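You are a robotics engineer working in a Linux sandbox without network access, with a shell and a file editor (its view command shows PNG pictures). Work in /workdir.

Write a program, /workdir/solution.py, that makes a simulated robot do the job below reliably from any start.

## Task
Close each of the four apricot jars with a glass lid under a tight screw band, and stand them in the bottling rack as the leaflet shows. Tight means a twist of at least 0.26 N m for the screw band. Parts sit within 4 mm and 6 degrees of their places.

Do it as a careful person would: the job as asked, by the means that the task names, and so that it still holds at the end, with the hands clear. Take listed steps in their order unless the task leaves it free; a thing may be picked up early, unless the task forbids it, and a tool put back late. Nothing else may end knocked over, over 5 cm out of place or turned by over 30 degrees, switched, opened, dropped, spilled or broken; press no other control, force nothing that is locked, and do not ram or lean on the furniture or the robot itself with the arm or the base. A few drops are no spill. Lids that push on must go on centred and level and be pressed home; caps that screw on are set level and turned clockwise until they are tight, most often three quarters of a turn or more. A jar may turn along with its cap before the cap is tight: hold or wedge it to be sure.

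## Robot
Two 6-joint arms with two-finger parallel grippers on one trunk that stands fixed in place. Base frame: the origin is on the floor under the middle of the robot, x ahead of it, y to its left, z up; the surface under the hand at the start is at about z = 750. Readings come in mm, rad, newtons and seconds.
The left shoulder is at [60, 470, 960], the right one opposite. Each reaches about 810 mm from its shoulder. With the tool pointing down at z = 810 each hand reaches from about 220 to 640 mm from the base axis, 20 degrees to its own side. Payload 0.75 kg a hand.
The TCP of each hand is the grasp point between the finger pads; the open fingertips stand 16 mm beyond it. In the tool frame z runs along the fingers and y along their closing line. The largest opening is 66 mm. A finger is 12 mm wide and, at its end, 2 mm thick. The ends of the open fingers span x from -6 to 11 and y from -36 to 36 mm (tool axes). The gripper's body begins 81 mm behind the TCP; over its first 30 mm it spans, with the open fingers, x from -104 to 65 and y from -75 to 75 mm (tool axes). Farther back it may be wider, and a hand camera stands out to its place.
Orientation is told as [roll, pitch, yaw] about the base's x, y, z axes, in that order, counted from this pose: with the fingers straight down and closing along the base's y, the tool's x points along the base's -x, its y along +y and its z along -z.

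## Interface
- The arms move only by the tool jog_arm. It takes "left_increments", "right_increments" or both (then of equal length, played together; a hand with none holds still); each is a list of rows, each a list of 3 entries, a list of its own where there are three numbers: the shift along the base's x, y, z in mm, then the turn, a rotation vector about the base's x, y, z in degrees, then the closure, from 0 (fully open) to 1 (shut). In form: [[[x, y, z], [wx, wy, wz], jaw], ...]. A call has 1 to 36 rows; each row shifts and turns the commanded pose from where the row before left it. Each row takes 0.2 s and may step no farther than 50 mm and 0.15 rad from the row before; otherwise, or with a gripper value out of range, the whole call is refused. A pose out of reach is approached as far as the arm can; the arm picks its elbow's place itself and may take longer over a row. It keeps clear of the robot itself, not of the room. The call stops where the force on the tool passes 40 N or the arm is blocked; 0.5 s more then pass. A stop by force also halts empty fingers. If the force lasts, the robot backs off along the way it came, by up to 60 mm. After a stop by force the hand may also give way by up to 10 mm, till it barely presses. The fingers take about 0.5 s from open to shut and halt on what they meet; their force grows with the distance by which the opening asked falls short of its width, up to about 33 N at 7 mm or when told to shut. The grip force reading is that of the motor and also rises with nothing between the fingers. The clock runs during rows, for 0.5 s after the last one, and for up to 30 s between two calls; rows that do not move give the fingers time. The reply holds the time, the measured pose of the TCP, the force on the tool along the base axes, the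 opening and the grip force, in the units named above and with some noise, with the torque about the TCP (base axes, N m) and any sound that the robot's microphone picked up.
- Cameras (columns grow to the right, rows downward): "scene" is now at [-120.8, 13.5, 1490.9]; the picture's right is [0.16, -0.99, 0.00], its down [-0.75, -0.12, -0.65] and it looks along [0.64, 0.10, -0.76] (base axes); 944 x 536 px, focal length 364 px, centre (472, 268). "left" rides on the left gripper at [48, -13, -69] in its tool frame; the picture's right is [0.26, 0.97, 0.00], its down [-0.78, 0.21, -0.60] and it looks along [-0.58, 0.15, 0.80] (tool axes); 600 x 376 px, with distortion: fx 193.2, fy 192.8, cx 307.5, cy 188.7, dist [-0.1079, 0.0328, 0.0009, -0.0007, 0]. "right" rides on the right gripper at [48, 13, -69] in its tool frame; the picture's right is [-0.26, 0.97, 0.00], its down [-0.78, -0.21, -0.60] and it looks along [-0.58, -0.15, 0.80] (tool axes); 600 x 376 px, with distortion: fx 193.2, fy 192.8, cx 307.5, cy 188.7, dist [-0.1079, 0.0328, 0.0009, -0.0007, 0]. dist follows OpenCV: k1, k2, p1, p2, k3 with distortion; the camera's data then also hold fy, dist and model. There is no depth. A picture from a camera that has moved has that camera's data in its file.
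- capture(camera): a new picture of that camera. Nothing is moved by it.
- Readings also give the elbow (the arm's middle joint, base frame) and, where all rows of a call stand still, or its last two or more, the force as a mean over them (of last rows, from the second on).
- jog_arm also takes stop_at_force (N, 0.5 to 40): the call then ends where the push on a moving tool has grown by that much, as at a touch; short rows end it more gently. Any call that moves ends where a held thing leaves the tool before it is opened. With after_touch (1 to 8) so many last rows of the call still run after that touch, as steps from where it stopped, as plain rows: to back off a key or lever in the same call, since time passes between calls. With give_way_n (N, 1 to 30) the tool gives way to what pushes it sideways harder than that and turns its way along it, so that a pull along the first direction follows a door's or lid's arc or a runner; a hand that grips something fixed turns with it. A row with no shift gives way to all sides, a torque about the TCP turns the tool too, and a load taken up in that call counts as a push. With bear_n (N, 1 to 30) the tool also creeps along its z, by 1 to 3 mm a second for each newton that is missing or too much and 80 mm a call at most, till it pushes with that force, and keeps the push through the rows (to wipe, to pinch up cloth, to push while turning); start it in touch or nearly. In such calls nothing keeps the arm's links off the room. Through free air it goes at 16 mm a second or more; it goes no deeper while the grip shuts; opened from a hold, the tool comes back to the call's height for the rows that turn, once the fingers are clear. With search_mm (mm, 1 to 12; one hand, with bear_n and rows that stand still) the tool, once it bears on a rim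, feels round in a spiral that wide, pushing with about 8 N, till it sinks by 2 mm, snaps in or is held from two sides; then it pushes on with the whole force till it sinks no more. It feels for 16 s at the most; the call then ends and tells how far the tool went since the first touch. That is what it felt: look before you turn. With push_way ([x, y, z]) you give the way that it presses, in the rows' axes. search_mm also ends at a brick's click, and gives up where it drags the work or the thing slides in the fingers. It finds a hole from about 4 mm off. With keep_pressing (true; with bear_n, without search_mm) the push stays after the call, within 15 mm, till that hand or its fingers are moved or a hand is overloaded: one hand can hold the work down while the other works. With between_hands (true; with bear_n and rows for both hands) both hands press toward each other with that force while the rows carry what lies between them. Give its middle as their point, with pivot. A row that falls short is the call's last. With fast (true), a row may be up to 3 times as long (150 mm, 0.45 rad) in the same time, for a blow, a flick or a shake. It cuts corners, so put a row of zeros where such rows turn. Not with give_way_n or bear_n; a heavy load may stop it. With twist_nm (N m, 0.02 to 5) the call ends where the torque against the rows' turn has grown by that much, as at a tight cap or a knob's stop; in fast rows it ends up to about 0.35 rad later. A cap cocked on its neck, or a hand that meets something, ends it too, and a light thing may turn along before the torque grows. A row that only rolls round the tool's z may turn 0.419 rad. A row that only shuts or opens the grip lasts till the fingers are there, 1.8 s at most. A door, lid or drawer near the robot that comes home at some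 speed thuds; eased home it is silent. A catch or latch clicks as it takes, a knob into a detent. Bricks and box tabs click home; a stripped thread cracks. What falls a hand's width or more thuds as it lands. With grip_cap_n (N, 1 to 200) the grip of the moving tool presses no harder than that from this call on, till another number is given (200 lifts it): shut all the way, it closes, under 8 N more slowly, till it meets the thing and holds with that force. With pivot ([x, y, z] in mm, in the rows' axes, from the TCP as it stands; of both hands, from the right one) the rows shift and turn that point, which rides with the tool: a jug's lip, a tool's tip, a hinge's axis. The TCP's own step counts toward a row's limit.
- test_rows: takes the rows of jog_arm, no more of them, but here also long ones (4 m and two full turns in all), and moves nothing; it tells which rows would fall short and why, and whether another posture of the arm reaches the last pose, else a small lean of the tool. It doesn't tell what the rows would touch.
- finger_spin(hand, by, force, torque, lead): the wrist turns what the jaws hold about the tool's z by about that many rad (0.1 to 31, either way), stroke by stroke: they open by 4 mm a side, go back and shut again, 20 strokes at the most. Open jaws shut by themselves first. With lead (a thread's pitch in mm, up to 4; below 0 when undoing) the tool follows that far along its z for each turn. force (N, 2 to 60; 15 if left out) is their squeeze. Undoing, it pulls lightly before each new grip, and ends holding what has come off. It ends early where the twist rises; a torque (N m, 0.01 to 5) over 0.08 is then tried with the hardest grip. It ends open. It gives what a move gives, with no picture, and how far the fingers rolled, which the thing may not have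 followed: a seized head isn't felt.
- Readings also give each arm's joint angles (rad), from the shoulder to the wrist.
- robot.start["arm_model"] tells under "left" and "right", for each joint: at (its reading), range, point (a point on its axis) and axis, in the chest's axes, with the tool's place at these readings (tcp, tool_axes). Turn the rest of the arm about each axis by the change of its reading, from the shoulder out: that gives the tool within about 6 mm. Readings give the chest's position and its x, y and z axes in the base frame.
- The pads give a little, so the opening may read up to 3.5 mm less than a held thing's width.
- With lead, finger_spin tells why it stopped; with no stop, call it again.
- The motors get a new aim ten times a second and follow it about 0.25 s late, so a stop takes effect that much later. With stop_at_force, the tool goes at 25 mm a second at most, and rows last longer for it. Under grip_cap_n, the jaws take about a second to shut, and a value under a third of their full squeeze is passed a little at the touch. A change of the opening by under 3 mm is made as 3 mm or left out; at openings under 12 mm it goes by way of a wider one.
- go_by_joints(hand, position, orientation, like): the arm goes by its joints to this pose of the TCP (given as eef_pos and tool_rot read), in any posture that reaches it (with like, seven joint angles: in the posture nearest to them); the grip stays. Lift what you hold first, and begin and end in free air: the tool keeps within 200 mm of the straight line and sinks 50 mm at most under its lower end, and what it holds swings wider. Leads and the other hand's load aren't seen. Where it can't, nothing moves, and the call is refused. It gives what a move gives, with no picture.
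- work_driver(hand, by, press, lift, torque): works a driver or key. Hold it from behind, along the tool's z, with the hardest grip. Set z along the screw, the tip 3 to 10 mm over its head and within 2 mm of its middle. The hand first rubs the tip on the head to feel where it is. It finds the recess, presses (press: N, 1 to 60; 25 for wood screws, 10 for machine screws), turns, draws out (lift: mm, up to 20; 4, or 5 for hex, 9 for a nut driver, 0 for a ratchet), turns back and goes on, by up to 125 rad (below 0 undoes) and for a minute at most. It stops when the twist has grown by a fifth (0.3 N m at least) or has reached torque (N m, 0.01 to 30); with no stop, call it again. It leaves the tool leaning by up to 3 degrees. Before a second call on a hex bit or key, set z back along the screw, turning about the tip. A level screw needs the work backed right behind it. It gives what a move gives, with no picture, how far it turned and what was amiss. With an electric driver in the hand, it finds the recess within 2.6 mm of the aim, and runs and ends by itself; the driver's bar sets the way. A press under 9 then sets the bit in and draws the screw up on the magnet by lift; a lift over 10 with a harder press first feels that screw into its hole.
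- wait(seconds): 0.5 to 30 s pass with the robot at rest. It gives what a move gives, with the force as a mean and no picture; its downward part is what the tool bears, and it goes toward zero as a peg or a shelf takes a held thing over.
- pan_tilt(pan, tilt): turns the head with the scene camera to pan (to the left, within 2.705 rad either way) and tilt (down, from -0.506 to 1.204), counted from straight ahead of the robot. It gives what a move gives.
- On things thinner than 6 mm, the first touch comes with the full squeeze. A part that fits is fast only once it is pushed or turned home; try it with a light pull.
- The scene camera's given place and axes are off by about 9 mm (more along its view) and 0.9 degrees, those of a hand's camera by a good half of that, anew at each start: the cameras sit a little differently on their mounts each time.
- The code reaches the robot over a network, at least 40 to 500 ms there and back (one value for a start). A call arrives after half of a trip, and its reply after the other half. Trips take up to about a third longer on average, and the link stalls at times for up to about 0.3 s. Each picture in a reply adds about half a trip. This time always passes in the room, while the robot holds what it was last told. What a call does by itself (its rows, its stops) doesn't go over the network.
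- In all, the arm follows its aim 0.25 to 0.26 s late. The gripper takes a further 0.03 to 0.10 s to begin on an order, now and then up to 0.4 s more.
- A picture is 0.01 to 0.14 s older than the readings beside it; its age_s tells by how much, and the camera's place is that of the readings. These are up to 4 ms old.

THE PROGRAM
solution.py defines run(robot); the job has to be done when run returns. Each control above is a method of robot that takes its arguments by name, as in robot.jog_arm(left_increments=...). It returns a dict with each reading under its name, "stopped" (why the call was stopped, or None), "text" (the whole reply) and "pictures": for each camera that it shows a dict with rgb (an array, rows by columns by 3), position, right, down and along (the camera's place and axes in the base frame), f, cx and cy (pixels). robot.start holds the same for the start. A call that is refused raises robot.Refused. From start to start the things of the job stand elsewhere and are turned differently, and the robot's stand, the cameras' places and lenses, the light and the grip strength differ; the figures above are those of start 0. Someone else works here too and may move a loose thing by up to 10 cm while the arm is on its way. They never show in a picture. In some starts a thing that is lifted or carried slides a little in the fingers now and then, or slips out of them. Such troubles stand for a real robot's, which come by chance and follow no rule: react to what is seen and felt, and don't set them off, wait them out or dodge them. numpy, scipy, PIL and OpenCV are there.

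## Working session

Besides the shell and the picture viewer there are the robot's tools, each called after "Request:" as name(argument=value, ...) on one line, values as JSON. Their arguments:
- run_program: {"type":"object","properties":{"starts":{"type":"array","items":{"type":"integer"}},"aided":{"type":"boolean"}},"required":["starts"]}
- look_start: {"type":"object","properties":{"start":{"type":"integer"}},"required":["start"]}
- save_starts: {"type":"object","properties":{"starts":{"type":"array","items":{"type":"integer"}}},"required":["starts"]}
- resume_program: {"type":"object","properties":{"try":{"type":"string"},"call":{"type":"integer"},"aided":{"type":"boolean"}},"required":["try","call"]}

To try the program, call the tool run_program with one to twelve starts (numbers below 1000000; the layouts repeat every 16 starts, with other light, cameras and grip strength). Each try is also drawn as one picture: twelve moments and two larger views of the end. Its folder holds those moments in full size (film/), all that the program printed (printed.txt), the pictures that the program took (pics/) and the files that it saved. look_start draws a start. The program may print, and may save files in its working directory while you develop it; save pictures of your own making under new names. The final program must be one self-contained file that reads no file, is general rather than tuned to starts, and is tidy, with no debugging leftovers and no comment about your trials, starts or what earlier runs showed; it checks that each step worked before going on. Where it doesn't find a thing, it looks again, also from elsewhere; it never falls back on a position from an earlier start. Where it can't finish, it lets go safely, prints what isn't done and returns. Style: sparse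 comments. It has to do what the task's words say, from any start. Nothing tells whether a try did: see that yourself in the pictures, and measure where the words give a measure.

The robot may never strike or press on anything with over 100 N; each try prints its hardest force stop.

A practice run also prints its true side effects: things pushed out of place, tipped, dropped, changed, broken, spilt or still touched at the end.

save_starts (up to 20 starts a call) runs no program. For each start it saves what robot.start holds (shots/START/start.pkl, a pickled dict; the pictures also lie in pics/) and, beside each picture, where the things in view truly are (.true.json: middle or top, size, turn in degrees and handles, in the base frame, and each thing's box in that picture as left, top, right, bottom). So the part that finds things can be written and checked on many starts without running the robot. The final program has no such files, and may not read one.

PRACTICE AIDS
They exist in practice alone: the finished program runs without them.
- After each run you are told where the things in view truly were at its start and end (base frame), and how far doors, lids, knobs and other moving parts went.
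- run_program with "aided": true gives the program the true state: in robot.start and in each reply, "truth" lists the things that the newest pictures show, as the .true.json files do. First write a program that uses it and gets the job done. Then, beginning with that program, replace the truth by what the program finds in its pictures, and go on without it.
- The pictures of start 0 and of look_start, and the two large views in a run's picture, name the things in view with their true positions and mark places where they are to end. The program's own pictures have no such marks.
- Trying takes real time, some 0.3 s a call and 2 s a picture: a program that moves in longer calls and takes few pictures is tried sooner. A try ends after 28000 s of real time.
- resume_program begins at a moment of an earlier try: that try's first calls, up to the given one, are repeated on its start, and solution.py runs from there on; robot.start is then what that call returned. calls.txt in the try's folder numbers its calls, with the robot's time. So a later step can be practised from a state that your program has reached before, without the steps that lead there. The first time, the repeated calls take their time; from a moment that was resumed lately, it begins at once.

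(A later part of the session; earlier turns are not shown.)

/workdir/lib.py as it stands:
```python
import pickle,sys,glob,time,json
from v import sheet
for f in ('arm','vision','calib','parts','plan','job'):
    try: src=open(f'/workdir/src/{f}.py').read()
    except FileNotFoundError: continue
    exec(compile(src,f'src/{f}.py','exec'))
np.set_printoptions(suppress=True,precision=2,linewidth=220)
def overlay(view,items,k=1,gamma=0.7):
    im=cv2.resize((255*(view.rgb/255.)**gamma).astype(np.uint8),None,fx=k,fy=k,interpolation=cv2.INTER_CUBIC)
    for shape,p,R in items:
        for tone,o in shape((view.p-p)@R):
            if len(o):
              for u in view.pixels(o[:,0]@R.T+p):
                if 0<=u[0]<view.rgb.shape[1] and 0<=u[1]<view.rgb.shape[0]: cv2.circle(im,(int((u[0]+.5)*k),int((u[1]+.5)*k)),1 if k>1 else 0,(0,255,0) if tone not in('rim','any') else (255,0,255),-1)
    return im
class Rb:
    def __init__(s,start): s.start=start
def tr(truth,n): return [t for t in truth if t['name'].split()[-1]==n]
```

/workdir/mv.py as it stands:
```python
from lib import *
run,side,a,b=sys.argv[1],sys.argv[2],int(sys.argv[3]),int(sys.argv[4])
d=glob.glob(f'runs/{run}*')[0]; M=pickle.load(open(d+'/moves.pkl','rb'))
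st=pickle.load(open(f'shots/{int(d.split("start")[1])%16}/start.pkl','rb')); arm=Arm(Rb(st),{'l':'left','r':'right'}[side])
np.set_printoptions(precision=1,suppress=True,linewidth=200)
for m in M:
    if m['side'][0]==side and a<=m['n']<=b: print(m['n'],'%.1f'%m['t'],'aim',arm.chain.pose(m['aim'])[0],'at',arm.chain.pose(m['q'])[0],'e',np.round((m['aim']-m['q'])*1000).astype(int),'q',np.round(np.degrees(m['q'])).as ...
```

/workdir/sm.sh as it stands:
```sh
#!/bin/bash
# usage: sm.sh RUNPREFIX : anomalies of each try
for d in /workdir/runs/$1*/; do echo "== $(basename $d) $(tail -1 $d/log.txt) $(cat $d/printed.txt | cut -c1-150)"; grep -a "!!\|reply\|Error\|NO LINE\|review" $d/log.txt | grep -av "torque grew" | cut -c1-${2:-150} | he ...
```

Request:
run_program(starts=[80,81,82,83,84,87,88,92,93,94,100,106], aided=true)

```text
start 80: the program ran to its end; ended at 1157 s after 792 calls; force stops 0; side effects: none; picture: runs/052_start80/film.png
truly, at the start (base frame, mm): apricot preserve jar middle [492.0, 302.0, 804.0], turned -167.0 degrees; glass jar lid middle [521.0, 137.0, 772.0], turned 156.0 degrees; apricot preserve jar middle [652.0, -60.0, 804.0], turned 72.0 degrees; glass jar lid middle [398.0, -313.0, 772.0], turned -3.0 degrees; apricot preserve jar middle [420.0, 106.0, 804.0], turned -159.0 degrees; glass jar lid middle [441.0, 184.0, 772.0], turned -3.0 degrees; apricot preserve jar middle [434.0, -220.0, 804.0], turned 111.0 degrees; glass jar lid middle [501.0, -313.0, 772.0], turned 86.0 degrees; screw band middle [580.0, 270.0, 771.0], turned -90.0 degrees; screw band middle [682.0, -205.0, 768.0], turned 56.0 degrees; screw band middle [381.0, 272.0, 771.0], turned -125.0 degrees; screw band middle [664.0, -331.0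, 771.0], turned -120.0 degrees; bottling rack middle [505.0, -60.0, 784.0], turned -90.0 degrees; bottling board middle [520.0, -60.0, 756.0], turned -90.0 degrees
truly, at the end (base frame, mm): apricot preserve jar middle [550.0, -15.0, 808.0], turned 144.0 degrees; glass jar lid middle [460.0, -104.0, 854.0], turned 114.0 degrees; apricot preserve jar middle [551.0, -104.0, 808.0], turned 93.0 degrees; glass jar lid middle [551.0, -15.0, 854.0], turned 20.0 degrees; apricot preserve jar middle [461.0, -14.0, 808.0], turned 162.0 degrees; glass jar lid middle [461.0, -14.0, 854.0], turned -39.0 degrees; apricot preserve jar middle [460.0, -104.0, 808.0], turned 123.0 degrees; glass jar lid middle [550.0, -104.0, 854.0], turned 103.0 degrees; screw band middle [550.0, -15.0, 848.0], turned -28.0 degrees; screw band middle [461.0, -14.0, 848.0], turned -164.0 degrees; screw band middle [551.0, -104.0, 848.0], turned -70.0 degrees; screw band middle [460.0, -104.0, 848.0], turned 25.0 degrees; khaki shorts middle [541.0, -573.0, 783.0], its own corners (two of the hem, then the upper outer ends) [[551.0, -528.0, 751.0], [422.0, -537.0, 751.0], [423.0, -641.0, 756.0], [571.0, -667.0, 752.0]], the middle of its top edge [465.0, -594.0, 751.0], 18% lying open

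start 81: the program did not end by itself; ended at 15114 s after 11009 calls; force stops 0; side effects: ww bottling band2 is still touched; picture: runs/052_start81/film.png
truly, at the start (base frame, mm): apricot preserve jar middle [614.0, 146.0, 804.0], turned 20.0 degrees; glass jar lid middle [537.0, 397.0, 760.0], turned 37.0 degrees; apricot preserve jar middle [713.0, -76.0, 804.0], turned -171.0 degrees; glass jar lid middle [454.0, -340.0, 772.0], turned 9.0 degrees; apricot preserve jar middle [432.0, 151.0, 804.0], turned 62.0 degrees; glass jar lid middle [575.0, 233.0, 772.0], turned 167.0 degrees; apricot preserve jar middle [434.0, -197.0, 804.0], turned 84.0 degrees; glass jar lid middle [603.0, -190.0, 772.0], turned 120.0 degrees; screw band middle [630.0, 320.0, 771.0], turned -90.0 degrees; screw band middle [615.0, -379.0, 771.0], turned -144.0 degrees; screw band middle [525.0, 320.0, 771.0], turned -90.0 degrees; screw band middle [710.0, -334.0, 771.0], turned 21.0 degrees; bottling rack middle [555.0, -10.0, 784.0], turned -90.0 degrees; bottling board middle [570.0, -10.0, 756.0], turned -90.0 degrees; khaki shorts middle [591.0, -524.0, 783.0], its own corners (two of the hem, then the upper outer ends) [[601.0, -478.0, 751.0], [472.0, -487.0, 751.0], [473.0, -591.0, 756.0], [621.0, -617.0, 752.0]], the middle of its top edge [515.0, -544.0, 751.0], 18% lying open
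truly, at the end (base frame, mm): apricot preserve jar middle [614.0, 146.0, 804.0], turned 20.0 degrees; glass jar lid middle [537.0, 397.0, 760.0], turned 37.0 degrees; apricot preserve jar middle [595.0, -55.0, 839.0], turned 37.0 degrees; glass jar lid middle [594.0, -55.0, 885.0], turned -122.0 degrees; apricot preserve jar middle [432.0, 151.0, 804.0], turned 62.0 degrees; glass jar lid middle [575.0, 233.0, 772.0], turned 167.0 degrees; apricot preserve jar middle [434.0, -197.0, 804.0], turned 84.0 degrees; glass jar lid middle [603.0, -190.0, 772.0], turned 120.0 degrees; screw band middle [630.0, 320.0, 771.0], turned -90.0 degrees; screw band middle [594.0, -55.0, 879.0], turned -159.0 degrees; screw band middle [525.0, 320.0, 771.0], turned -90.0 degrees; screw band middle [710.0, -334.0, 771.0], turned 21.0 degrees; bottling rack middle [551.0, -8.0, 784.0], turned -92.0 degrees; bottling board middle [571.0, -9.0, 756.0], turned -90.0 degrees; apricot batch leaflet middle [872.0, 261.0, 883.0], turned -93.0 degrees

start 82: the program ran to its end; ended at 1330 s after 874 calls; force stops 2, the hardest at 40 N; side effects: none; picture: runs/052_start82/film.png
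truly, at the start (base frame, mm): apricot preserve jar middle [618.0, 385.0, 804.0], turned -75.0 degrees; glass jar lid middle [384.0, 437.0, 772.0], turned -29.0 degrees; apricot preserve jar middle [556.0, -89.0, 804.0], turned -27.0 degrees; glass jar lid middle [601.0, -178.0, 772.0], turned 38.0 degrees; apricot preserve jar middle [378.0, 325.0, 804.0], turned -151.0 degrees; glass jar lid middle [533.0, 396.0, 772.0], turned -113.0 degrees; apricot preserve jar middle [661.0, 122.0, 804.0], turned 64.0 degrees; glass jar lid middle [387.0, -11.0, 772.0], turned -76.0 degrees; screw band middle [580.0, 470.0, 771.0], turned -90.0 degrees; screw band middle [402.0, -209.0, 771.0], turned -152.0 degrees; screw band middle [424.0, 524.0, 767.0], turned -108.0 degrees; screw band middle [509.0, -194.0, 771.0], turned 0.0 degrees; khaki shorts middle [541.0, -374.0, 783.0], its own corners (two of the hem, then the upper outer ends) [[551.0, -328.0, 751.0], [422.0, -337.0, 751.0], [423.0, -441.0, 756.0], [571.0, -467.0, 752.0]], the middle of its top edge [465.0, -394.0, 751.0], 18% lying open; bottling rack middle [505.0, 140.0, 784.0], turned -90.0 degrees; bottling board middle [520.0, 140.0, 756.0], turned -90.0 degrees
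truly, at the end (base frame, mm): apricot preserve jar middle [461.0, 117.0, 808.0], turned -112.0 degrees; glass jar lid middle [461.0, 116.0, 854.0], turned -61.0 degrees; apricot preserve jar middle [464.0, 207.0, 808.0], turned 13.0 degrees; glass jar lid middle [464.0, 207.0, 854.0], turned 87.0 degrees; apricot preserve jar middle [552.0, 205.0, 808.0], turned -155.0 degrees; glass jar lid middle [553.0, 204.0, 854.0], turned -131.0 degrees; apricot preserve jar middle [552.0, 115.0, 808.0], turned 97.0 degrees; glass jar lid middle [552.0, 116.0, 854.0], turned -20.0 degrees; screw band middle [461.0, 117.0, 848.0], turned 35.0 degrees; screw band middle [552.0, 205.0, 848.0], turned 75.0 degrees; screw band middle [464.0, 207.0, 848.0], turned -67.0 degrees; screw band middle [552.0, 115.0, 848.0], turned -113.0 degrees; khaki shorts middle [541.0, -374.0, 783.0], its own corners (two of the hem, then the upper outer ends) [[551.0, -328.0, 751.0], [422.0, -337.0, 751.0], [423.0, -441.0, 756.0], [571.0, -467.0, 752.0]], the middle of its top edge [465.0, -394.0, 751.0], 18% lying open

start 83: the program ran to its end; ended at 1123 s after 770 calls; force stops 0; side effects: none; picture: runs/052_start83/film.png
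truly, at the start (base frame, mm): apricot preserve jar middle [636.0, 257.0, 804.0], turned 3.0 degrees; glass jar lid middle [573.0, 502.0, 760.0], turned -84.0 degrees; apricot preserve jar middle [667.0, -163.0, 804.0], turned -160.0 degrees; glass jar lid middle [463.0, -155.0, 772.0], turned -91.0 degrees; apricot preserve jar middle [475.0, 250.0, 804.0], turned -90.0 degrees; glass jar lid middle [508.0, 329.0, 772.0], turned -135.0 degrees; apricot preserve jar middle [475.0, -70.0, 804.0], turned -90.0 degrees; glass jar lid middle [595.0, -75.0, 772.0], turned -124.0 degrees; screw band middle [580.0, 420.0, 771.0], turned -90.0 degrees; screw band middle [382.0, -204.0, 771.0], turned 55.0 degrees; screw band middle [474.0, 457.0, 771.0], turned -44.0 degrees; screw band middle [501.0, -266.0, 771.0], turned -72.0 degrees; bottling rack middle [505.0, 90.0, 784.0], turned -90.0 degrees; bottling board middle [520.0, 90.0, 756.0], turned -90.0 degrees; khaki shorts middle [541.0, -424.0, 783.0], its own corners (two of the hem, then the upper outer ends) [[551.0, -378.0, 751.0], [422.0, -387.0, 751.0], [423.0, -491.0, 756.0], [571.0, -517.0, 752.0]], the middle of its top edge [465.0, -444.0, 751.0], 18% lying open
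truly, at the end (base frame, mm): apricot preserve jar middle [461.0, 45.0, 808.0], turned -26.0 degrees; glass jar lid middle [461.0, 44.0, 854.0], turned -106.0 degrees; apricot preserve jar middle [461.0, 135.0, 808.0], turned -127.0 degrees; glass jar lid middle [552.0, 135.0, 854.0], turned -40.0 degrees; apricot preserve jar middle [551.0, 45.0, 808.0], turned -104.0 degrees; glass jar lid middle [550.0, 45.0, 854.0], turned -156.0 degrees; apricot preserve jar middle [551.0, 135.0, 808.0], turned -44.0 degrees; glass jar lid middle [461.0, 136.0, 854.0], turned -88.0 degrees; screw band middle [461.0, 45.0, 848.0], turned 38.0 degrees; screw band middle [551.0, 45.0, 848.0], turned -96.0 degrees; screw band middle [551.0, 135.0, 848.0], turned 91.0 degrees; screw band middle [461.0, 135.0, 848.0], turned 67.0 degrees; khaki shorts middle [541.0, -424.0, 783.0], its own corners (two of the hem, then the upper outer ends) [[551.0, -378.0, 751.0], [422.0, -387.0, 751.0], [423.0, -491.0, 756.0], [571.0, -517.0, 752.0]], the middle of its top edge [465.0, -444.0, 751.0], 18% lying open

start 84: the program ran to its end; ended at 1354 s after 847 calls; force stops 1, the hardest at 40 N; side effects: none; picture: runs/052_start84/film.png
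truly, at the start (base frame, mm): apricot preserve jar middle [490.0, 508.0, 792.0], turned 167.0 degrees; glass jar lid middle [615.0, 505.0, 760.0], turned -30.0 degrees; apricot preserve jar middle [702.0, -156.0, 804.0], turned -93.0 degrees; glass jar lid middle [618.0, -113.0, 772.0], turned 17.0 degrees; apricot preserve jar middle [465.0, 261.0, 804.0], turned 89.0 degrees; glass jar lid middle [452.0, 369.0, 772.0], turned -164.0 degrees; apricot preserve jar middle [560.0, -334.0, 789.0], turned 1.0 degrees; glass jar lid middle [684.0, -251.0, 772.0], turned 105.0 degrees; screw band middle [630.0, 420.0, 771.0], turned -90.0 degrees; screw band middle [434.0, -148.0, 771.0], turned -144.0 degrees; screw band middle [607.0, 266.0, 771.0], turned -139.0 degrees; screw band middle [486.0, -266.0, 771.0], turned -146.0 degrees; bottling rack middle [555.0, 90.0, 784.0], turned -90.0 degrees; bottling board middle [570.0, 90.0, 756.0], turned -90.0 degrees
truly, at the end (base frame, mm): apricot preserve jar middle [601.0, 134.0, 808.0], turned 138.0 degrees; glass jar lid middle [601.0, 134.0, 854.0], turned -29.0 degrees; apricot preserve jar middle [511.0, 134.0, 808.0], turned -57.0 degrees; glass jar lid middle [512.0, 135.0, 854.0], turned 77.0 degrees; apricot preserve jar middle [601.0, 45.0, 808.0], turned 24.0 degrees; glass jar lid middle [601.0, 44.0, 854.0], turned 124.0 degrees; apricot preserve jar middle [511.0, 45.0, 808.0], turned -168.0 degrees; glass jar lid middle [511.0, 45.0, 854.0], turned 164.0 degrees; screw band middle [511.0, 134.0, 848.0], turned 66.0 degrees; screw band middle [601.0, 45.0, 848.0], turned 13.0 degrees; screw band middle [601.0, 134.0, 848.0], turned 27.0 degrees; screw band middle [511.0, 45.0, 848.0], turned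 52.0 degrees; khaki shorts middle [590.0, -424.0, 783.0], its own corners (two of the hem, then the upper outer ends) [[602.0, -378.0, 751.0], [471.0, -388.0, 751.0], [472.0, -492.0, 755.0], [621.0, -517.0, 752.0]], the middle of its top edge [515.0, -444.0, 751.0], 18% lying open

start 87: the program ran to its end; ended at 1336 s after 963 calls; force stops 0; side effects: none; picture: runs/052_start87/film.png
truly, at the start (base frame, mm): apricot preserve jar middle [502.0, 268.0, 804.0], turned -2.0 degrees; glass jar lid middle [552.0, 129.0, 772.0], turned -130.0 degrees; apricot preserve jar middle [666.0, -350.0, 804.0], turned 180.0 degrees; glass jar lid middle [483.0, -440.0, 768.0], turned 170.0 degrees; apricot preserve jar middle [520.0, 360.0, 792.0], turned 47.0 degrees; glass jar lid middle [422.0, 353.0, 760.0], turned 169.0 degrees; apricot preserve jar middle [669.0, -142.0, 804.0], turned 29.0 degrees; glass jar lid middle [522.0, -333.0, 772.0], turned 36.0 degrees; screw band middle [580.0, 270.0, 771.0], turned -90.0 degrees; screw band middle [614.0, -267.0, 771.0], turned -134.0 degrees; screw band middle [408.0, 156.0, 771.0], turned 58.0 degrees; screw band middle [376.0, -239.0, 771.0], turned 44.0 degrees; bottling rack middle [505.0, -60.0, 784.0], turned -90.0 degrees; bottling board middle [520.0, -60.0, 756.0], turned -90.0 degrees
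truly, at the end (base frame, mm): apricot preserve jar middle [551.0, -104.0, 808.0], turned 9.0 degrees; glass jar lid middle [461.0, -105.0, 854.0], turned -167.0 degrees; apricot preserve jar middle [460.0, -105.0, 808.0], turned -151.0 degrees; glass jar lid middle [483.0, -440.0, 768.0], turned 170.0 degrees; apricot preserve jar middle [550.0, -14.0, 808.0], turned -7.0 degrees; glass jar lid middle [551.0, -104.0, 854.0], turned 129.0 degrees; apricot preserve jar middle [969.0, -29.0, 778.0], turned -7.0 degrees; glass jar lid middle [549.0, -14.0, 854.0], turned 72.0 degrees; screw band middle [551.0, -104.0, 848.0], turned 35.0 degrees; screw band middle [614.0, -267.0, 771.0], turned -134.0 degrees; screw band middle [550.0, -14.0, 848.0], turned 145.0 degrees; screw band middle [460.0, -105.0, 848.0], turned -81.0 degrees; khaki shorts middle [541.0, -574.0, 784.0], its own corners (two of the hem, then the upper outer ends) [[551.0, -528.0, 751.0], [422.0, -537.0, 751.0], [423.0, -641.0, 756.0], [571.0, -667.0, 752.0]], the middle of its top edge [465.0, -594.0, 751.0], 18% lying open
Not done: 1 of the 4 jars are not closed and in the rack, because no open jar was found.

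start 88: the program ran to its end; ended at 1406 s after 774 calls; force stops 0; side effects: none; picture: runs/052_start88/film.png
truly, at the start (base frame, mm): apricot preserve jar middle [515.0, 410.0, 792.0], turned -80.0 degrees; glass jar lid middle [605.0, 132.0, 772.0], turned -162.0 degrees; apricot preserve jar middle [497.0, -227.0, 804.0], turned 98.0 degrees; glass jar lid middle [379.0, -296.0, 772.0], turned -169.0 degrees; apricot preserve jar middle [517.0, 150.0, 804.0], turned -63.0 degrees; glass jar lid middle [392.0, 203.0, 772.0], turned 152.0 degrees; apricot preserve jar middle [537.0, -342.0, 804.0], turned 146.0 degrees; glass jar lid middle [654.0, -172.0, 772.0], turned -162.0 degrees; screw band middle [580.0, 320.0, 771.0], turned -90.0 degrees; screw band middle [675.0, -292.0, 769.0], turned -132.0 degrees; screw band middle [464.0, 295.0, 771.0], turned 1.0 degrees; screw band middle [391.0, -187.0, 771.0], turned 18.0 degrees; bottling rack middle [505.0, -10.0, 784.0], turned -90.0 degrees; khaki shorts middle [541.0, -524.0, 783.0], its own corners (two of the hem, then the upper outer ends) [[551.0, -478.0, 751.0], [422.0, -487.0, 751.0], [423.0, -591.0, 756.0], [571.0, -617.0, 752.0]], the middle of its top edge [465.0, -544.0, 751.0], 18% lying open; bottling board middle [520.0, -10.0, 756.0], turned -90.0 degrees
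truly, at the end (base frame, mm): apricot preserve jar middle [551.0, 34.0, 808.0], turned -108.0 degrees; glass jar lid middle [461.0, 35.0, 854.0], turned -171.0 degrees; apricot preserve jar middle [551.0, -54.0, 808.0], turned 118.0 degrees; glass jar lid middle [550.0, 33.0, 854.0], turned -121.0 degrees; apricot preserve jar middle [461.0, 35.0, 808.0], turned -71.0 degrees; glass jar lid middle [550.0, -54.0, 854.0], turned 114.0 degrees; apricot preserve jar middle [461.0, -54.0, 808.0], turned -174.0 degrees; glass jar lid middle [461.0, -54.0, 854.0], turned -145.0 degrees; screw band middle [461.0, -54.0, 848.0], turned -47.0 degrees; screw band middle [461.0, 35.0, 848.0], turned 76.0 degrees; screw band middle [551.0, 34.0, 848.0], turned 152.0 degrees; screw band middle [551.0, -54.0, 848.0], turned -170.0 degrees; khaki shorts middle [541.0, -524.0, 783.0], its own corners (two of the hem, then the upper outer ends) [[551.0, -478.0, 751.0], [422.0, -487.0, 751.0], [423.0, -591.0, 756.0], [571.0, -617.0, 752.0]], the middle of its top edge [465.0, -544.0, 751.0], 18% lying open

start 92: the program ran to its end; ended at 1272 s after 790 calls; force stops 0; side effects: none; picture: runs/052_start92/film.png
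truly, at the start (base frame, mm): apricot preserve jar middle [514.0, 346.0, 792.0], turned -93.0 degrees; glass jar lid middle [386.0, 174.0, 772.0], turned 24.0 degrees; apricot preserve jar middle [654.0, -69.0, 804.0], turned -21.0 degrees; glass jar lid middle [658.0, -264.0, 772.0], turned 162.0 degrees; apricot preserve jar middle [583.0, 157.0, 804.0], turned -119.0 degrees; glass jar lid middle [469.0, 232.0, 772.0], turned 176.0 degrees; apricot preserve jar middle [526.0, -374.0, 804.0], turned -175.0 degrees; glass jar lid middle [644.0, -192.0, 772.0], turned -4.0 degrees; screw band middle [580.0, 270.0, 771.0], turned -90.0 degrees; screw band middle [643.0, -374.0, 771.0], turned 175.0 degrees; screw band middle [390.0, 314.0, 767.0], turned -25.0 degrees; screw band middle [393.0, -348.0, 771.0], turned -145.0 degrees; bottling rack middle [505.0, -60.0, 784.0], turned -90.0 degrees; bottling board middle [520.0, -60.0, 756.0], turned -90.0 degrees; khaki shorts middle [541.0, -574.0, 783.0], its own corners (two of the hem, then the upper outer ends) [[551.0, -528.0, 751.0], [422.0, -537.0, 751.0], [423.0, -641.0, 756.0], [571.0, -667.0, 752.0]], the middle of its top edge [465.0, -594.0, 751.0], 18% lying open
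truly, at the end (base frame, mm): apricot preserve jar middle [461.0, -14.0, 808.0], turned -146.0 degrees; glass jar lid middle [550.0, -14.0, 854.0], turned 2.0 degrees; apricot preserve jar middle [551.0, -104.0, 808.0], turned -1.0 degrees; glass jar lid middle [462.0, -104.0, 854.0], turned -176.0 degrees; apricot preserve jar middle [461.0, -104.0, 808.0], turned -144.0 degrees; glass jar lid middle [551.0, -104.0, 854.0], turned 122.0 degrees; apricot preserve jar middle [550.0, -15.0, 808.0], turned -126.0 degrees; glass jar lid middle [461.0, -15.0, 854.0], turned 13.0 degrees; screw band middle [461.0, -14.0, 848.0], turned 25.0 degrees; screw band middle [550.0, -15.0, 848.0], turned 32.0 degrees; screw band middle [461.0, -104.0, 848.0], turned -11.0 degrees; screw band middle [551.0, -104.0, 848.0], turned -7.0 degrees; khaki shorts middle [541.0, -574.0, 783.0], its own corners (two of the hem, then the upper outer ends) [[551.0, -528.0, 751.0], [422.0, -537.0, 751.0], [423.0, -641.0, 756.0], [571.0, -667.0, 752.0]], the middle of its top edge [465.0, -594.0, 751.0], 18% lying open

start 93: the program ran to its end; ended at 1096 s after 744 calls; force stops 0; side effects: none; picture: runs/052_start93/film.png
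truly, at the start (base frame, mm): apricot preserve jar middle [397.0, 486.0, 778.0], turned 178.0 degrees; glass jar lid middle [555.0, 289.0, 772.0], turned -53.0 degrees; apricot preserve jar middle [377.0, -268.0, 804.0], turned 20.0 degrees; glass jar lid middle [494.0, -285.0, 772.0], turned 165.0 degrees; apricot preserve jar middle [429.0, 191.0, 804.0], turned -119.0 degrees; glass jar lid middle [618.0, 462.0, 760.0], turned 114.0 degrees; apricot preserve jar middle [457.0, -105.0, 804.0], turned 85.0 degrees; glass jar lid middle [657.0, -103.0, 772.0], turned 94.0 degrees; screw band middle [580.0, 370.0, 771.0], turned -90.0 degrees; screw band middle [561.0, -111.0, 771.0], turned 140.0 degrees; screw band middle [420.0, 306.0, 771.0], turned -167.0 degrees; screw band middle [660.0, -184.0, 771.0], turned 81.0 degrees; bottling rack middle [505.0, 40.0, 784.0], turned -90.0 degrees; bottling board middle [520.0, 40.0, 756.0], turned -90.0 degrees
truly, at the end (base frame, mm): apricot preserve jar middle [316.0, -1.0, 792.0], turned 43.0 degrees; glass jar lid middle [550.0, -6.0, 854.0], turned -114.0 degrees; apricot preserve jar middle [551.0, 84.0, 808.0], turned 75.0 degrees; glass jar lid middle [460.0, -5.0, 854.0], turned -172.0 degrees; apricot preserve jar middle [461.0, -5.0, 808.0], turned -155.0 degrees; glass jar lid middle [551.0, 83.0, 854.0], turned 80.0 degrees; apricot preserve jar middle [550.0, -6.0, 808.0], turned 88.0 degrees; glass jar lid middle [683.0, -93.0, 767.0], turned 111.0 degrees; screw band middle [550.0, -6.0, 848.0], turned -65.0 degrees; screw band middle [461.0, -5.0, 848.0], turned 84.0 degrees; screw band middle [551.0, 84.0, 848.0], turned -5.0 degrees; screw band middle [660.0, -184.0, 771.0], turned 81.0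 degrees; khaki shorts middle [541.0, -474.0, 783.0], its own corners (two of the hem, then the upper outer ends) [[551.0, -428.0, 751.0], [422.0, -437.0, 751.0], [423.0, -541.0, 756.0], [571.0, -567.0, 752.0]], the middle of its top edge [465.0, -494.0, 751.0], 18% lying open
Not done: 1 of the 4 jars are not closed and in the rack, because a part is out of reach.

start 94: the program ran to its end; ended at 1390 s after 811 calls; force stops 0; side effects: none; picture: runs/052_start94/film.png
truly, at the start (base frame, mm): apricot preserve jar middle [434.0, 252.0, 804.0], turned -58.0 degrees; glass jar lid middle [457.0, 165.0, 772.0], turned -91.0 degrees; apricot preserve jar middle [696.0, -118.0, 804.0], turned 152.0 degrees; glass jar lid middle [482.0, -347.0, 772.0], turned 89.0 degrees; apricot preserve jar middle [548.0, 154.0, 804.0], turned -158.0 degrees; glass jar lid middle [554.0, 367.0, 769.0], turned -55.0 degrees; apricot preserve jar middle [525.0, -170.0, 804.0], turned -90.0 degrees; glass jar lid middle [598.0, -248.0, 772.0], turned -22.0 degrees; screw band middle [630.0, 320.0, 771.0], turned -90.0 degrees; screw band middle [592.0, -376.0, 771.0], turned 24.0 degrees; screw band middle [449.0, 342.0, 771.0], turned -111.0 degrees; screw band middle [448.0, -225.0, 771.0], turned 7.0 degrees; bottling rack middle [555.0, -10.0, 784.0], turned -90.0 degrees; bottling board middle [570.0, -10.0, 756.0], turned -90.0 degrees; khaki shorts middle [591.0, -524.0, 783.0], its own corners (two of the hem, then the upper outer ends) [[601.0, -478.0, 751.0], [472.0, -487.0, 751.0], [473.0, -591.0, 756.0], [621.0, -617.0, 752.0]], the middle of its top edge [515.0, -544.0, 751.0], 18% lying open
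truly, at the end (base frame, mm): apricot preserve jar middle [601.0, 35.0, 808.0], turned -65.0 degrees; glass jar lid middle [601.0, 35.0, 854.0], turned -68.0 degrees; apricot preserve jar middle [601.0, -55.0, 808.0], turned 144.0 degrees; glass jar lid middle [601.0, -55.0, 854.0], turned 113.0 degrees; apricot preserve jar middle [511.0, 35.0, 808.0], turned -174.0 degrees; glass jar lid middle [511.0, 35.0, 854.0], turned -170.0 degrees; apricot preserve jar middle [511.0, -54.0, 808.0], turned -79.0 degrees; glass jar lid middle [512.0, -54.0, 854.0], turned 6.0 degrees; screw band middle [511.0, 35.0, 848.0], turned -45.0 degrees; screw band middle [601.0, -55.0, 848.0], turned 21.0 degrees; screw band middle [601.0, 35.0, 848.0], turned 22.0 degrees; screw band middle [511.0, -54.0, 848.0], turned -168.0 degrees; khaki shorts middle [591.0, -524.0, 783.0], its own corners (two of the hem, then the upper outer ends) [[601.0, -478.0, 751.0], [472.0, -487.0, 751.0], [473.0, -591.0, 756.0], [621.0, -617.0, 752.0]], the middle of its top edge [515.0, -544.0, 751.0], 18% lying open

start 100: the program ran to its end; ended at 1282 s after 874 calls; force stops 1, the hardest at 40 N; side effects: none; picture: runs/052_start100/film.png
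truly, at the start (base frame, mm): apricot preserve jar middle [490.0, 508.0, 792.0], turned 167.0 degrees; glass jar lid middle [615.0, 505.0, 760.0], turned -30.0 degrees; apricot preserve jar middle [702.0, -156.0, 804.0], turned -93.0 degrees; glass jar lid middle [618.0, -113.0, 772.0], turned 17.0 degrees; apricot preserve jar middle [465.0, 261.0, 804.0], turned 89.0 degrees; glass jar lid middle [452.0, 369.0, 772.0], turned -164.0 degrees; apricot preserve jar middle [560.0, -334.0, 789.0], turned 1.0 degrees; glass jar lid middle [684.0, -251.0, 772.0], turned 105.0 degrees; screw band middle [630.0, 420.0, 771.0], turned -90.0 degrees; screw band middle [434.0, -148.0, 771.0], turned -144.0 degrees; screw band middle [607.0, 266.0, 771.0], turned -139.0 degrees; screw band middle [486.0, -266.0, 771.0], turned -146.0 degrees; bottling rack middle [555.0, 90.0, 784.0], turned -90.0 degrees; bottling board middle [570.0, 90.0, 756.0], turned -90.0 degrees; khaki shorts middle [590.0, -425.0, 782.0], its own corners (two of the hem, then the upper outer ends) [[602.0, -378.0, 751.0], [471.0, -388.0, 751.0], [472.0, -492.0, 755.0], [621.0, -517.0, 752.0]], the middle of its top edge [515.0, -445.0, 751.0], 18% lying open
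truly, at the end (base frame, mm): apricot preserve jar middle [601.0, 135.0, 808.0], turned 135.0 degrees; glass jar lid middle [601.0, 135.0, 854.0], turned -56.0 degrees; apricot preserve jar middle [512.0, 135.0, 808.0], turned -66.0 degrees; glass jar lid middle [512.0, 135.0, 854.0], turned 69.0 degrees; apricot preserve jar middle [600.0, 46.0, 808.0], turned 61.0 degrees; glass jar lid middle [600.0, 46.0, 854.0], turned 158.0 degrees; apricot preserve jar middle [512.0, 45.0, 808.0], turned -162.0 degrees; glass jar lid middle [512.0, 45.0, 854.0], turned 160.0 degrees; screw band middle [512.0, 135.0, 848.0], turned -21.0 degrees; screw band middle [600.0, 46.0, 848.0], turned 46.0 degrees; screw band middle [601.0, 135.0, 848.0], turned 25.0 degrees; screw band middle [512.0, 45.0, 848.0], turned -142.0 degrees; khaki shorts middle [590.0, -424.0, 783.0], its own corners (two of the hem, then the upper outer ends) [[602.0, -378.0, 751.0], [471.0, -388.0, 751.0], [472.0, -492.0, 755.0], [621.0, -517.0, 752.0]], the middle of its top edge [515.0, -444.0, 751.0], 18% lying open

start 106: the program ran to its end; ended at 1185 s after 827 calls; force stops 0; side effects: none; picture: runs/052_start106/film.png
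truly, at the start (base frame, mm): apricot preserve jar middle [498.0, 372.0, 804.0], turned 86.0 degrees; glass jar lid middle [552.0, 500.0, 760.0], turned 130.0 degrees; apricot preserve jar middle [513.0, -76.0, 804.0], turned -109.0 degrees; glass jar lid middle [514.0, -210.0, 772.0], turned 148.0 degrees; apricot preserve jar middle [657.0, 76.0, 804.0], turned -11.0 degrees; glass jar lid middle [414.0, 468.0, 768.0], turned 36.0 degrees; apricot preserve jar middle [392.0, -139.0, 804.0], turned -33.0 degrees; glass jar lid middle [376.0, 157.0, 772.0], turned 97.0 degrees; screw band middle [580.0, 420.0, 771.0], turned -90.0 degrees; screw band middle [638.0, -276.0, 771.0], turned 60.0 degrees; screw band middle [383.0, 298.0, 771.0], turned 147.0 degrees; screw band middle [655.0, -53.0, 771.0], turned 95.0 degrees; bottling rack middle [505.0, 90.0, 784.0], turned -90.0 degrees; bottling board middle [520.0, 90.0, 756.0], turned -90.0 degrees; khaki shorts middle [541.0, -424.0, 783.0], its own corners (two of the hem, then the upper outer ends) [[551.0, -378.0, 751.0], [422.0, -387.0, 751.0], [423.0, -491.0, 756.0], [571.0, -517.0, 752.0]], the middle of its top edge [465.0, -444.0, 751.0], 18% lying open
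truly, at the end (base frame, mm): apricot preserve jar middle [551.0, 135.0, 808.0], turned 59.0 degrees; glass jar lid middle [461.0, 44.0, 854.0], turned 83.0 degrees; apricot preserve jar middle [460.0, 136.0, 808.0], turned -80.0 degrees; glass jar lid middle [551.0, 134.0, 854.0], turned -159.0 degrees; apricot preserve jar middle [550.0, 44.0, 808.0], turned -48.0 degrees; glass jar lid middle [460.0, 135.0, 854.0], turned -87.0 degrees; apricot preserve jar middle [461.0, 44.0, 808.0], turned 3.0 degrees; glass jar lid middle [551.0, 44.0, 854.0], turned 79.0 degrees; screw band middle [551.0, 135.0, 848.0], turned 52.0 degrees; screw band middle [461.0, 44.0, 848.0], turned -72.0 degrees; screw band middle [550.0, 44.0, 848.0], turned -62.0 degrees; screw band middle [460.0, 136.0, 848.0], turned -132.0 degrees; khaki shorts middle [541.0, -424.0, 783.0], its own corners (two of the hem, then the upper outer ends) [[551.0, -378.0, 751.0], [422.0, -387.0, 751.0], [423.0, -491.0, 756.0], [571.0, -517.0, 752.0]], the middle of its top edge [465.0, -444.0, 751.0], 18% lying open
```

```bash
cd /workdir && ./sm.sh 052 150 9
```

```text
== 052_start100 1281 #873 end 
 344 #238    reply go_by_joints stopped (left hand): the force on the tool passed its limit at 40 N (the readings are from []
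 344 #238 !! TROUBLE in travel the arm was stopped
 364 #254 review
 368 #257 reviewed closed jar [343.2 197.8 792. ] T0 s1.23 jar err [-0.3 -0.1 -0. ] T0 y29
 756 #528 !! COVER True askew
== 052_start106 1185 #827 end 
1134 #787    reply jog_arm stopped in row 5 (left hand): the held thing left the tool; the commanded pose is now the  []
1134 #787 !! TROUBLE in lift the arm was stopped
1142 #793 review
1146 #796 reviewed closed jar [317.9   0.9 792. ] T0 s1.24 jar err [-0.7  0.2 -0. ] T0 y-83
== 052_start80 1157 #791 end 
== 052_start81 15113 #11008   hold r w54.3 [28.4 -0.4 39. ] [-36.9  -0.1] closed jar [600.  -50.7 838.6] T1 s1.18 jar err [ 1.5 -0.3 -0.4] T1 y37 
 401 #267 review
 407 #270 reviewed None
 447 #301 review
 452 #304 reviewed None
 491 #333 review
 497 #336 reviewed None
 536 #365 review
 541 #368 reviewed None
 580 #397 review
== 052_start82 1330 #874 end 
 394 #261    reply go_by_joints stopped (left hand): the force on the tool passed its limit at 40 N (the readings are from []
 394 #261 !! TROUBLE in travel the arm was stopped
 397 #264   NO LINE left [488.1  21.2 848.4] [484.7  23.8 910.5] [45.8 62.3 27.9  2.1 81.   1.5]
 403 #268 review
 407 #271 reviewed closed jar [484.7  25.6 804. ] T0 s1.30 jar err [-0.5 -1.9  0. ] T0 y70
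 437 #291    reply go_by_joints stopped (left hand): the force on the tool passed its limit at 40 N (the readings are from []
 437 #291 !! TROUBLE in travel the arm was stopped
 459 #307 review
 463 #310 reviewed closed jar [320.5 200.8 792. ] T0 s1.18 jar err [-1.7  0.2 -0. ] T0 y61
== 052_start83 1123 #770 end 
== 052_start84 1353 #845 end 
 379 #236    reply go_by_joints stopped (left hand): the force on the tool passed its limit at 40 N (the readings are from []
 379 #236 !! TROUBLE in travel the arm was stopped
 406 #255 review
 410 #258 reviewed closed jar [342.2 199.5 792. ] T0 s1.16 jar err [-1.3 -0.1 -0. ] T0 y39
 523 #331    reply go_by_joints stopped (left hand): the held thing left the tool; the commanded pose is now the measured  []
 523 #331 !! TROUBLE in travel the arm was stopped
 530 #337 review
 535 #340 !! TROUBLE in inspect the jar with a loose band is not where it was
 535 #341 !! TROUBLE in inspect the jar with a lid is not where it was
== 052_start87 1335 #963 end Not done: 1 of the 4 jars are not closed and in the rack, because no open jar was found.
 125 #94    reply jog_arm stopped in row 5 (right hand): the held thing left the tool; the commanded pose is now the []
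 125 #94 !! TROUBLE in travel the arm was stopped
 132 #100 review
 137 #103 !! TROUBLE in inspect the jar with a loose band is not where it was
 137 #104 !! TROUBLE in inspect the jar with a lid is not where it was
 137 #105 !! TROUBLE in inspect the open jar is not where it was
 137 #105 reviewed None
1040 #709 !! TROUBLE in bring_nearer no open jar was found
1082 #745 !! TROUBLE in bring_nearer no open jar was found
== 052_start88 1406 #774 end 
 495 #276 !! TROUBLE in inspect the glass lid is not where it was
 504 #282 review
 509 #285 !! TROUBLE in inspect the jar with a loose band is not where it was
 509 #286 !! TROUBLE in inspect the jar with a lid is not where it was
 509 #287 reviewed open jar [320.   -1.1 792. ] T0 s1.47 jar err [ 0.2  0.1 -0. ] T0 y-133
== 052_start92 1271 #789 end 
== 052_start93 1095 #743 end Not done: 1 of the 4 jars are not closed and in the rack, because a part is out of reach.
 974 #649 review
 978 #652 !! TROUBLE in inspect the jar with a loose band is not where it was
 978 #653 !! TROUBLE in inspect the jar with a lid is not where it was
 978 #654 reviewed open jar [320.1   0.9 792. ] T0 s1.32 jar err [-0.1  1.1 -0. ] T0 y43
 997 #667 !! TROUBLE in pick the fingers missed the glass lid
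1004 #673 review
1008 #676 !! TROUBLE in inspect the jar with a loose band is not where it was
1008 #677 !! TROUBLE in inspect the jar with a lid is not where it was
1008 #678 reviewed open jar [318.9   0.3 792. ] T0 s1.44 jar err [-1.3  0.6 -0. ] T0 y43
== 052_start94 1389 #811 end 
```

```bash
cd /workdir && awk '$1>=355 && $1<=455' runs/052_start81/log.txt | cut -c1-230 | head -42; ls runs/052_start81/pics | head -400 | grep scene | sed -n '7,10p'; du -sh runs/052_start81; df -h /workdir | tail -1
```

```text
 365 #239 survey J(319,4)1.4 j(432,151)1.3 j(438,-192)1.3 j(615,147)1.2 b(719,-329)1.6 b(633,325)1.5 b(527,324)1.5 l(574,236)1.6 l(605,-185)1.5 l(533,398)1.4  racked []
 365 #239 pick closed jar [319.    4.2 792. ] T0 s1.39 jar err [-1.1  2.1  0. ] T0 y-157
 370 #242   inspect r closed jar [320.7   3.9 792. ] T0 s1.48 jar err [0.6 1.7 0. ] T0 y-157 change 1.7
 372 #244   inspect r closed jar [320.8   4.3 792. ] T0 s1.40 jar err [0.7 2.2 0. ] T0 y-157 change 0.5
 376 #247   closed in r miss [-0.3  0.1  0.2] lag [0.3 0.9 1.2] lean 40
 378 #248   grip r 54.3 [320.    0.5 839.5]
 380 #250   hold r w54.3 [27.7  0.4 39.1] [-36.7  -0.1] closed jar [319.4   4.  823.3] T1 s1.09 jar err [-0.7  1.9  0.3] T0 y-156
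 387 #256   hold r w54.3 [27.9  0.1 39.1] [-36.7  -0. ] closed jar [604.3 -51.9 861.3] T1 s1.17 jar err [ 0.8 -0.6  0.3] T1 y159
 387 #256   rack share 0.50 [ 0.8 -0.5  0. ]
 393 #260   lowered r 16 miss [-0.2 -0.3 -0.1] lag [1.4 1.  3.5] lean 39
 394 #261   lowered r -1 miss [0.8 0.5 1.2] lag [0.7 0.5 2.5] lean 40
 398 #264   cover r off [-0.1  0.4 40.8] screw band [605.2 -50.5 848.8] T1 s1.52 band err [-0.3 -1.2  0.8] T0 y-42 | jar err [-0.3 -1.6  0. ] T0 y159
 401 #267 survey J(605,-50)0.0 j(432,151)1.3 j(438,-192)1.3 j(615,148)1.2 b(718,-329)1.6 b(526,324)1.5 b(633,325)1.4 l(574,236)1.6 l(605,-185)1.5 l(532,398)1.3 DOUBT racked []
 401 #267 review
 407 #270   inspect l closed jar [605.8 -51.2 808. ] T0 s1.36 jar err [ 0.2 -2.   0. ] T0 y159 change 0.6
 407 #270 reviewed None
 411 #273 survey J(605,-50)0.0 j(432,151)1.3 j(438,-192)1.3 j(615,148)1.2 b(718,-329)1.6 b(527,324)1.5 b(633,325)1.5 l(574,236)1.6 l(605,-185)1.5 l(532,398)1.3 DOUBT racked []
 411 #273 pick closed jar [605.3 -50.9 808. ] T0 s0.00 jar err [-0.3 -1.6  0. ] T0 y159
 415 #276   inspect r closed jar [606.4 -50.  808. ] T0 s1.40 jar err [ 0.8 -0.7  0. ] T0 y159 change 1.5
 418 #278   inspect r closed jar [606.7 -49.8 808. ] T0 s1.31 jar err [ 1.2 -0.6  0. ] T0 y159 change 0.4
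 422 #281   closed in r miss [-0.3 -0.1 -0. ] lag [0.1 0.4 0.4] lean 40
 424 #282   grip r 55.2 [603.8 -52.4 855.4]
 426 #284   hold r w55.2 [27.3  0.1 36.7] [-35.1   0. ] closed jar [605.3 -50.5 840.7] T2 s1.17 jar err [-0.2 -1.2  2.7] T0 y159
 432 #290   hold r w55.2 [27.4  0.  36.7] [-35.1   0. ] closed jar [604.1 -51.6 860.7] T0 s1.30 jar err [-0.4 -1.3  2.7] T2 y156
 432 #290   rack share 0.50 [ 0.  -0.3  0. ]
 438 #294   lowered r 16 miss [-0.6  0.7  1.2] lag [0.8 0.5 2.8] lean 37
 440 #295   lowered r -1 miss [0.2 0.5 3.4] lag [0.7 0.1 0.1] lean 38
 443 #298   cover r off [-1.2  0.1 40.5] screw band [604.2 -51.  848.5] T1 s1.52 band err [-0.3 -1.7  0.5] T0 y-45 | jar err [ 0.9 -1.8  0. ] T0 y156
 447 #301 survey J(605,-51)0.0 j(432,151)1.3 j(438,-192)1.3 j(615,148)1.2 b(719,-329)1.6 b(526,324)1.5 b(633,325)1.4 l(574,236)1.6 l(605,-185)1.5 l(532,398)1.4 DOUBT racked []
 447 #301 review
 452 #304   inspect l closed jar [604.6 -51.6 808. ] T0 s1.35 jar err [ 0.  -2.3  0. ] T0 y156 change 0.9
 452 #304 reviewed None
093_scene.json
093_scene.png
094_scene.json
094_scene.png
1.3G	runs/052_start81
/dev/vda        252G  9.7G   72G  12% /
```

```bash
cd /workdir && sed -n 4,22p runs/052_start87/log.txt | cut -c1-250; python3 mv.py 052_start87 r 89 96; echo; awk '$1>=955' runs/052_start93/log.txt | grep -av "TROUBLE in inspect" | cut -c1-220 | head -30
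```

```text
  89 #80 pick open jar [ 664.7 -147.6  804. ] T0 s1.02 jar err [-0.1 -0.5 -0. ] T0 y29
 107 #83   inspect r open jar [ 665.1 -148.2  804. ] T0 s1.16 jar err [ 0.3 -1.1 -0. ] T0 y29 change 0.7
 110 #85   inspect r open jar [ 664.9 -147.6  804. ] T0 s1.17 jar err [ 0.1 -0.5  0. ] T0 y29 change 0.6
 117 #89   closed in r miss [2.3 2.  0. ] lag [-1.9  0.  -0.5] lean 32
 118 #90   grip r 57.2 [ 665.  -147.2  820. ]
 122 #93   hold r w57.2 [ 8.3  0.2 13.3] [-30.6  -0.2] open jar [ 613.6 -172.7  843.7] T0 s1.27 jar err [-0.1  0.   1.7] T0 y29
 125 #94    reply jog_arm stopped in row 5 (right hand): the held thing left the tool; the commanded pose is now the []
 125 #94 !! TROUBLE in travel the arm was stopped
 125 #94 hands off
 132 #100 survey j(616,-172)0.0<BAD e187 T0> j(659,-355)1.4 j(518,353)1.5 j(501,262)1.2 b(610,-273)1.2 b(408,151)1.3 b(368,-242)1.3 b(576,268)1.2 l(513,-336)1.6 l(547,123)1.5 l(418,347)1.3 l(472,-441,T30)1.0 DOUBT racked []
 132 #100 review
 137 #103 !! TROUBLE in inspect the jar with a loose band is not where it was
 137 #104 !! TROUBLE in inspect the jar with a lid is not where it was
 137 #105 !! TROUBLE in inspect the open jar is not where it was
 137 #105 reviewed None
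 142 #108 survey j(660,-355)1.4 j(518,353)1.5 j(500,262)1.2 b(610,-273)1.2 b(399,151)1.1 b(369,-243)1.3 b(576,268)1.2 l(513,-337)1.6 l(547,123)1.5 l(417,346)1.3 l(485,-454)1.0<BAD e16 T30>  racked []
 142 #108 pick open jar [501.  262.7 804. ] T0 s1.19 jar err [ 0.  -1.5 -0. ] T0 y-2
 148 #111   inspect l open jar [501.1 263.1 804. ] T0 s1.38 jar err [ 0.1 -1.1  0. ] T0 y-2 change 0.4
 151 #113   inspect l open jar [501.2 263.2 804. ] T0 s1.25 jar err [ 0.2 -1.   0. ] T0 y-2 change 0.1
89 117.5 aim [ 669.2 -137.4  837.4] at [ 667.6 -140.5  825.3] e [  2 -16   0   5  -4  -1] q [28 59 45  2 41 -1] w66 F [-10.9  -6.2   1.2] Tz -0.01 
90 118.9 aim [ 673.  -137.7  851.3] at [ 667.9 -140.6  825.5] e [  0 -34  -5   0  -4   0] q [28 59 45  2 42 -1] w57 F [ 2.4  1.  -0.6] Tz -0.02 
91 120.9 aim [ 648.6 -150.7  902.2] at [ 643.2 -154.   857. ] e [  0 -66  -2   1  -2  -4] q [28 49 59  3 38 -1] w57 F [10.4  4.4 -5.5] Tz 0.01 
92 122.7 aim [ 622.8 -164.7  906.6] at [ 617.3 -167.2  864.2] e [  0 -64  -3  -5  -3   2] q [28 42 70  3 34 -2] w57 F [11.3  5.5 -4.8] Tz 0.02 
94 125.6 aim [ 622.6 -164.8  942.4] at [ 619.4 -166.6  906.6] e [  0 -52  -5   0  -3  -1] q [28 39 68  2 39 -1] w0 F [-0.9  0.1  0. ] Tz -0.02 STOP
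95 126.7 aim [ 619.4 -166.6  906.6] at [ 619.3 -166.6  906.6] e [ 0  0 -1  1  0 -2] q [28 39 68  2 39 -1] w0 F [-0.1  0.5  0.2] Tz 0.0 
96 128.3 aim [ 622.3 -165.1  928.3] at [ 621.1 -166.2  909.6] e [  1 -27  -4  -2   2   3] q [28 39 67  3 38 -1] w66 F [ 0.5 -0.8 -3.6] Tz -0.01 

 961 #640   hold l w55.4 [10.8  0.   4.5] [-54.9   0.1] open jar [318.4   1.1 846.4] T1 s0.72 jar err [ 0.2 -0.7  1.4] T1 y43
 966 #643   lowered l -2 miss [ 0.5 -1.1  3.8] lag [ 0.6  0.2 -1. ] lean 73
 969 #646   inspect l open jar [343.2 -22.5 792. ] T0 s0.95 jar err [ 23.  -22.3   0. ] T0 y43 change 32.3
 974 #649 survey J(555,0)0.0 J(553,89)0.0 J(465,-2)0.0 j(343,-22)1.0<BAD e32 T0> b(669,-179)1.5 l(658,-98)1.4 DOUBT racked ['0.63/0.61', '0.95/0.71', '0.83/0.71']
 974 #649 review
 978 #654   inspect l open jar [320.1   0.9 792. ] T0 s1.32 jar err [-0.1  1.1 -0. ] T0 y43 change 32.9
 978 #654 reviewed open jar [320.1   0.9 792. ] T0 s1.32 jar err [-0.1  1.1 -0. ] T0 y43
 983 #657 survey J(555,0)0.0 J(553,89)0.0 J(465,-2)0.0 j(320,0)1.3 b(669,-180)1.5 l(658,-98)1.4  racked ['0.64/0.59', '0.92/0.71', '0.88/0.70']
 983 #657 pick glass lid [658.1 -98.7 772. ] T0 s1.36 lid err [-4.4 -1.1 -0. ] T0 y94
 988 #661   inspect r glass lid [661.9 -98.7 772. ] T0 s1.59 lid err [-0.7 -1.2 -0. ] T0 y94 change 3.8
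 991 #663   inspect r glass lid [662.5 -98.8 772. ] T0 s1.64 lid err [-0.1 -1.2 -0. ] T0 y94 change 0.6
 995 #666   closed in r miss [-0.4 -0.9 -0.1] lag [-0.1 -0.1 -1.5] lean 40
 997 #667   grip r 0.0 [ 655.1 -103.8  790.4]
 997 #667 !! TROUBLE in pick the fingers missed the glass lid
 997 #667 hands off
1004 #673 survey J(555,0)0.0 J(553,89)0.0 J(465,-2)0.0 j(320,0)1.3 b(669,-180)1.4 l(678,-87,T38)0.8<BAD e10 T26> DOUBT racked ['0.61/0.60', '0.96/0.70', '0.85/0.70']
1004 #673 review
1008 #678   inspect l open jar [318.9   0.3 792. ] T0 s1.44 jar err [-1.3  0.6 -0. ] T0 y43 change 1.3
1008 #678 reviewed open jar [318.9   0.3 792. ] T0 s1.44 jar err [-1.3  0.6 -0. ] T0 y43
1013 #681 survey J(555,0)0.0 J(553,89)0.0 J(465,-2)0.0 j(318,0)1.4 b(669,-180)1.5 l(678,-91,T38)0.7<BAD e12 T26>  racked ['0.63/0.60', '0.94/0.71', '0.87/0.72']
1013 #681 !! shift
1013 #681 !! TROUBLE in shift a part is out of reach
1013 #681 hands off
1017 #683 survey J(555,0)0.0 J(553,89)0.0 J(465,-2)0.0 j(318,0)1.4 b(669,-180)1.5 l(678,-87,T38)0.7<BAD e10 T26> DOUBT racked ['0.62/0.61', '0.93/0.71', '0.87/0.73']
1017 #683 review
1021 #688   inspect l open jar [318.7   0.5 792. ] T0 s1.43 jar err [-1.5  0.7 -0. ] T0 y43 change 0.2
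1021 #688 reviewed open jar [318.7   0.5 792. ] T0 s1.43 jar err [-1.5  0.7 -0. ] T0 y43
1026 #691 survey J(555,0)0.0 J(553,89)0.0 J(465,-2)0.0 j(318,0)1.4 b(669,-179)1.5 l(678,-86,T37)0.7<BAD e10 T26>  racked ['0.65/0.61', '0.95/0.72', '0.87/0.72']
1026 #691 !! shift
1026 #691 !! TROUBLE in shift a part is out of reach
```

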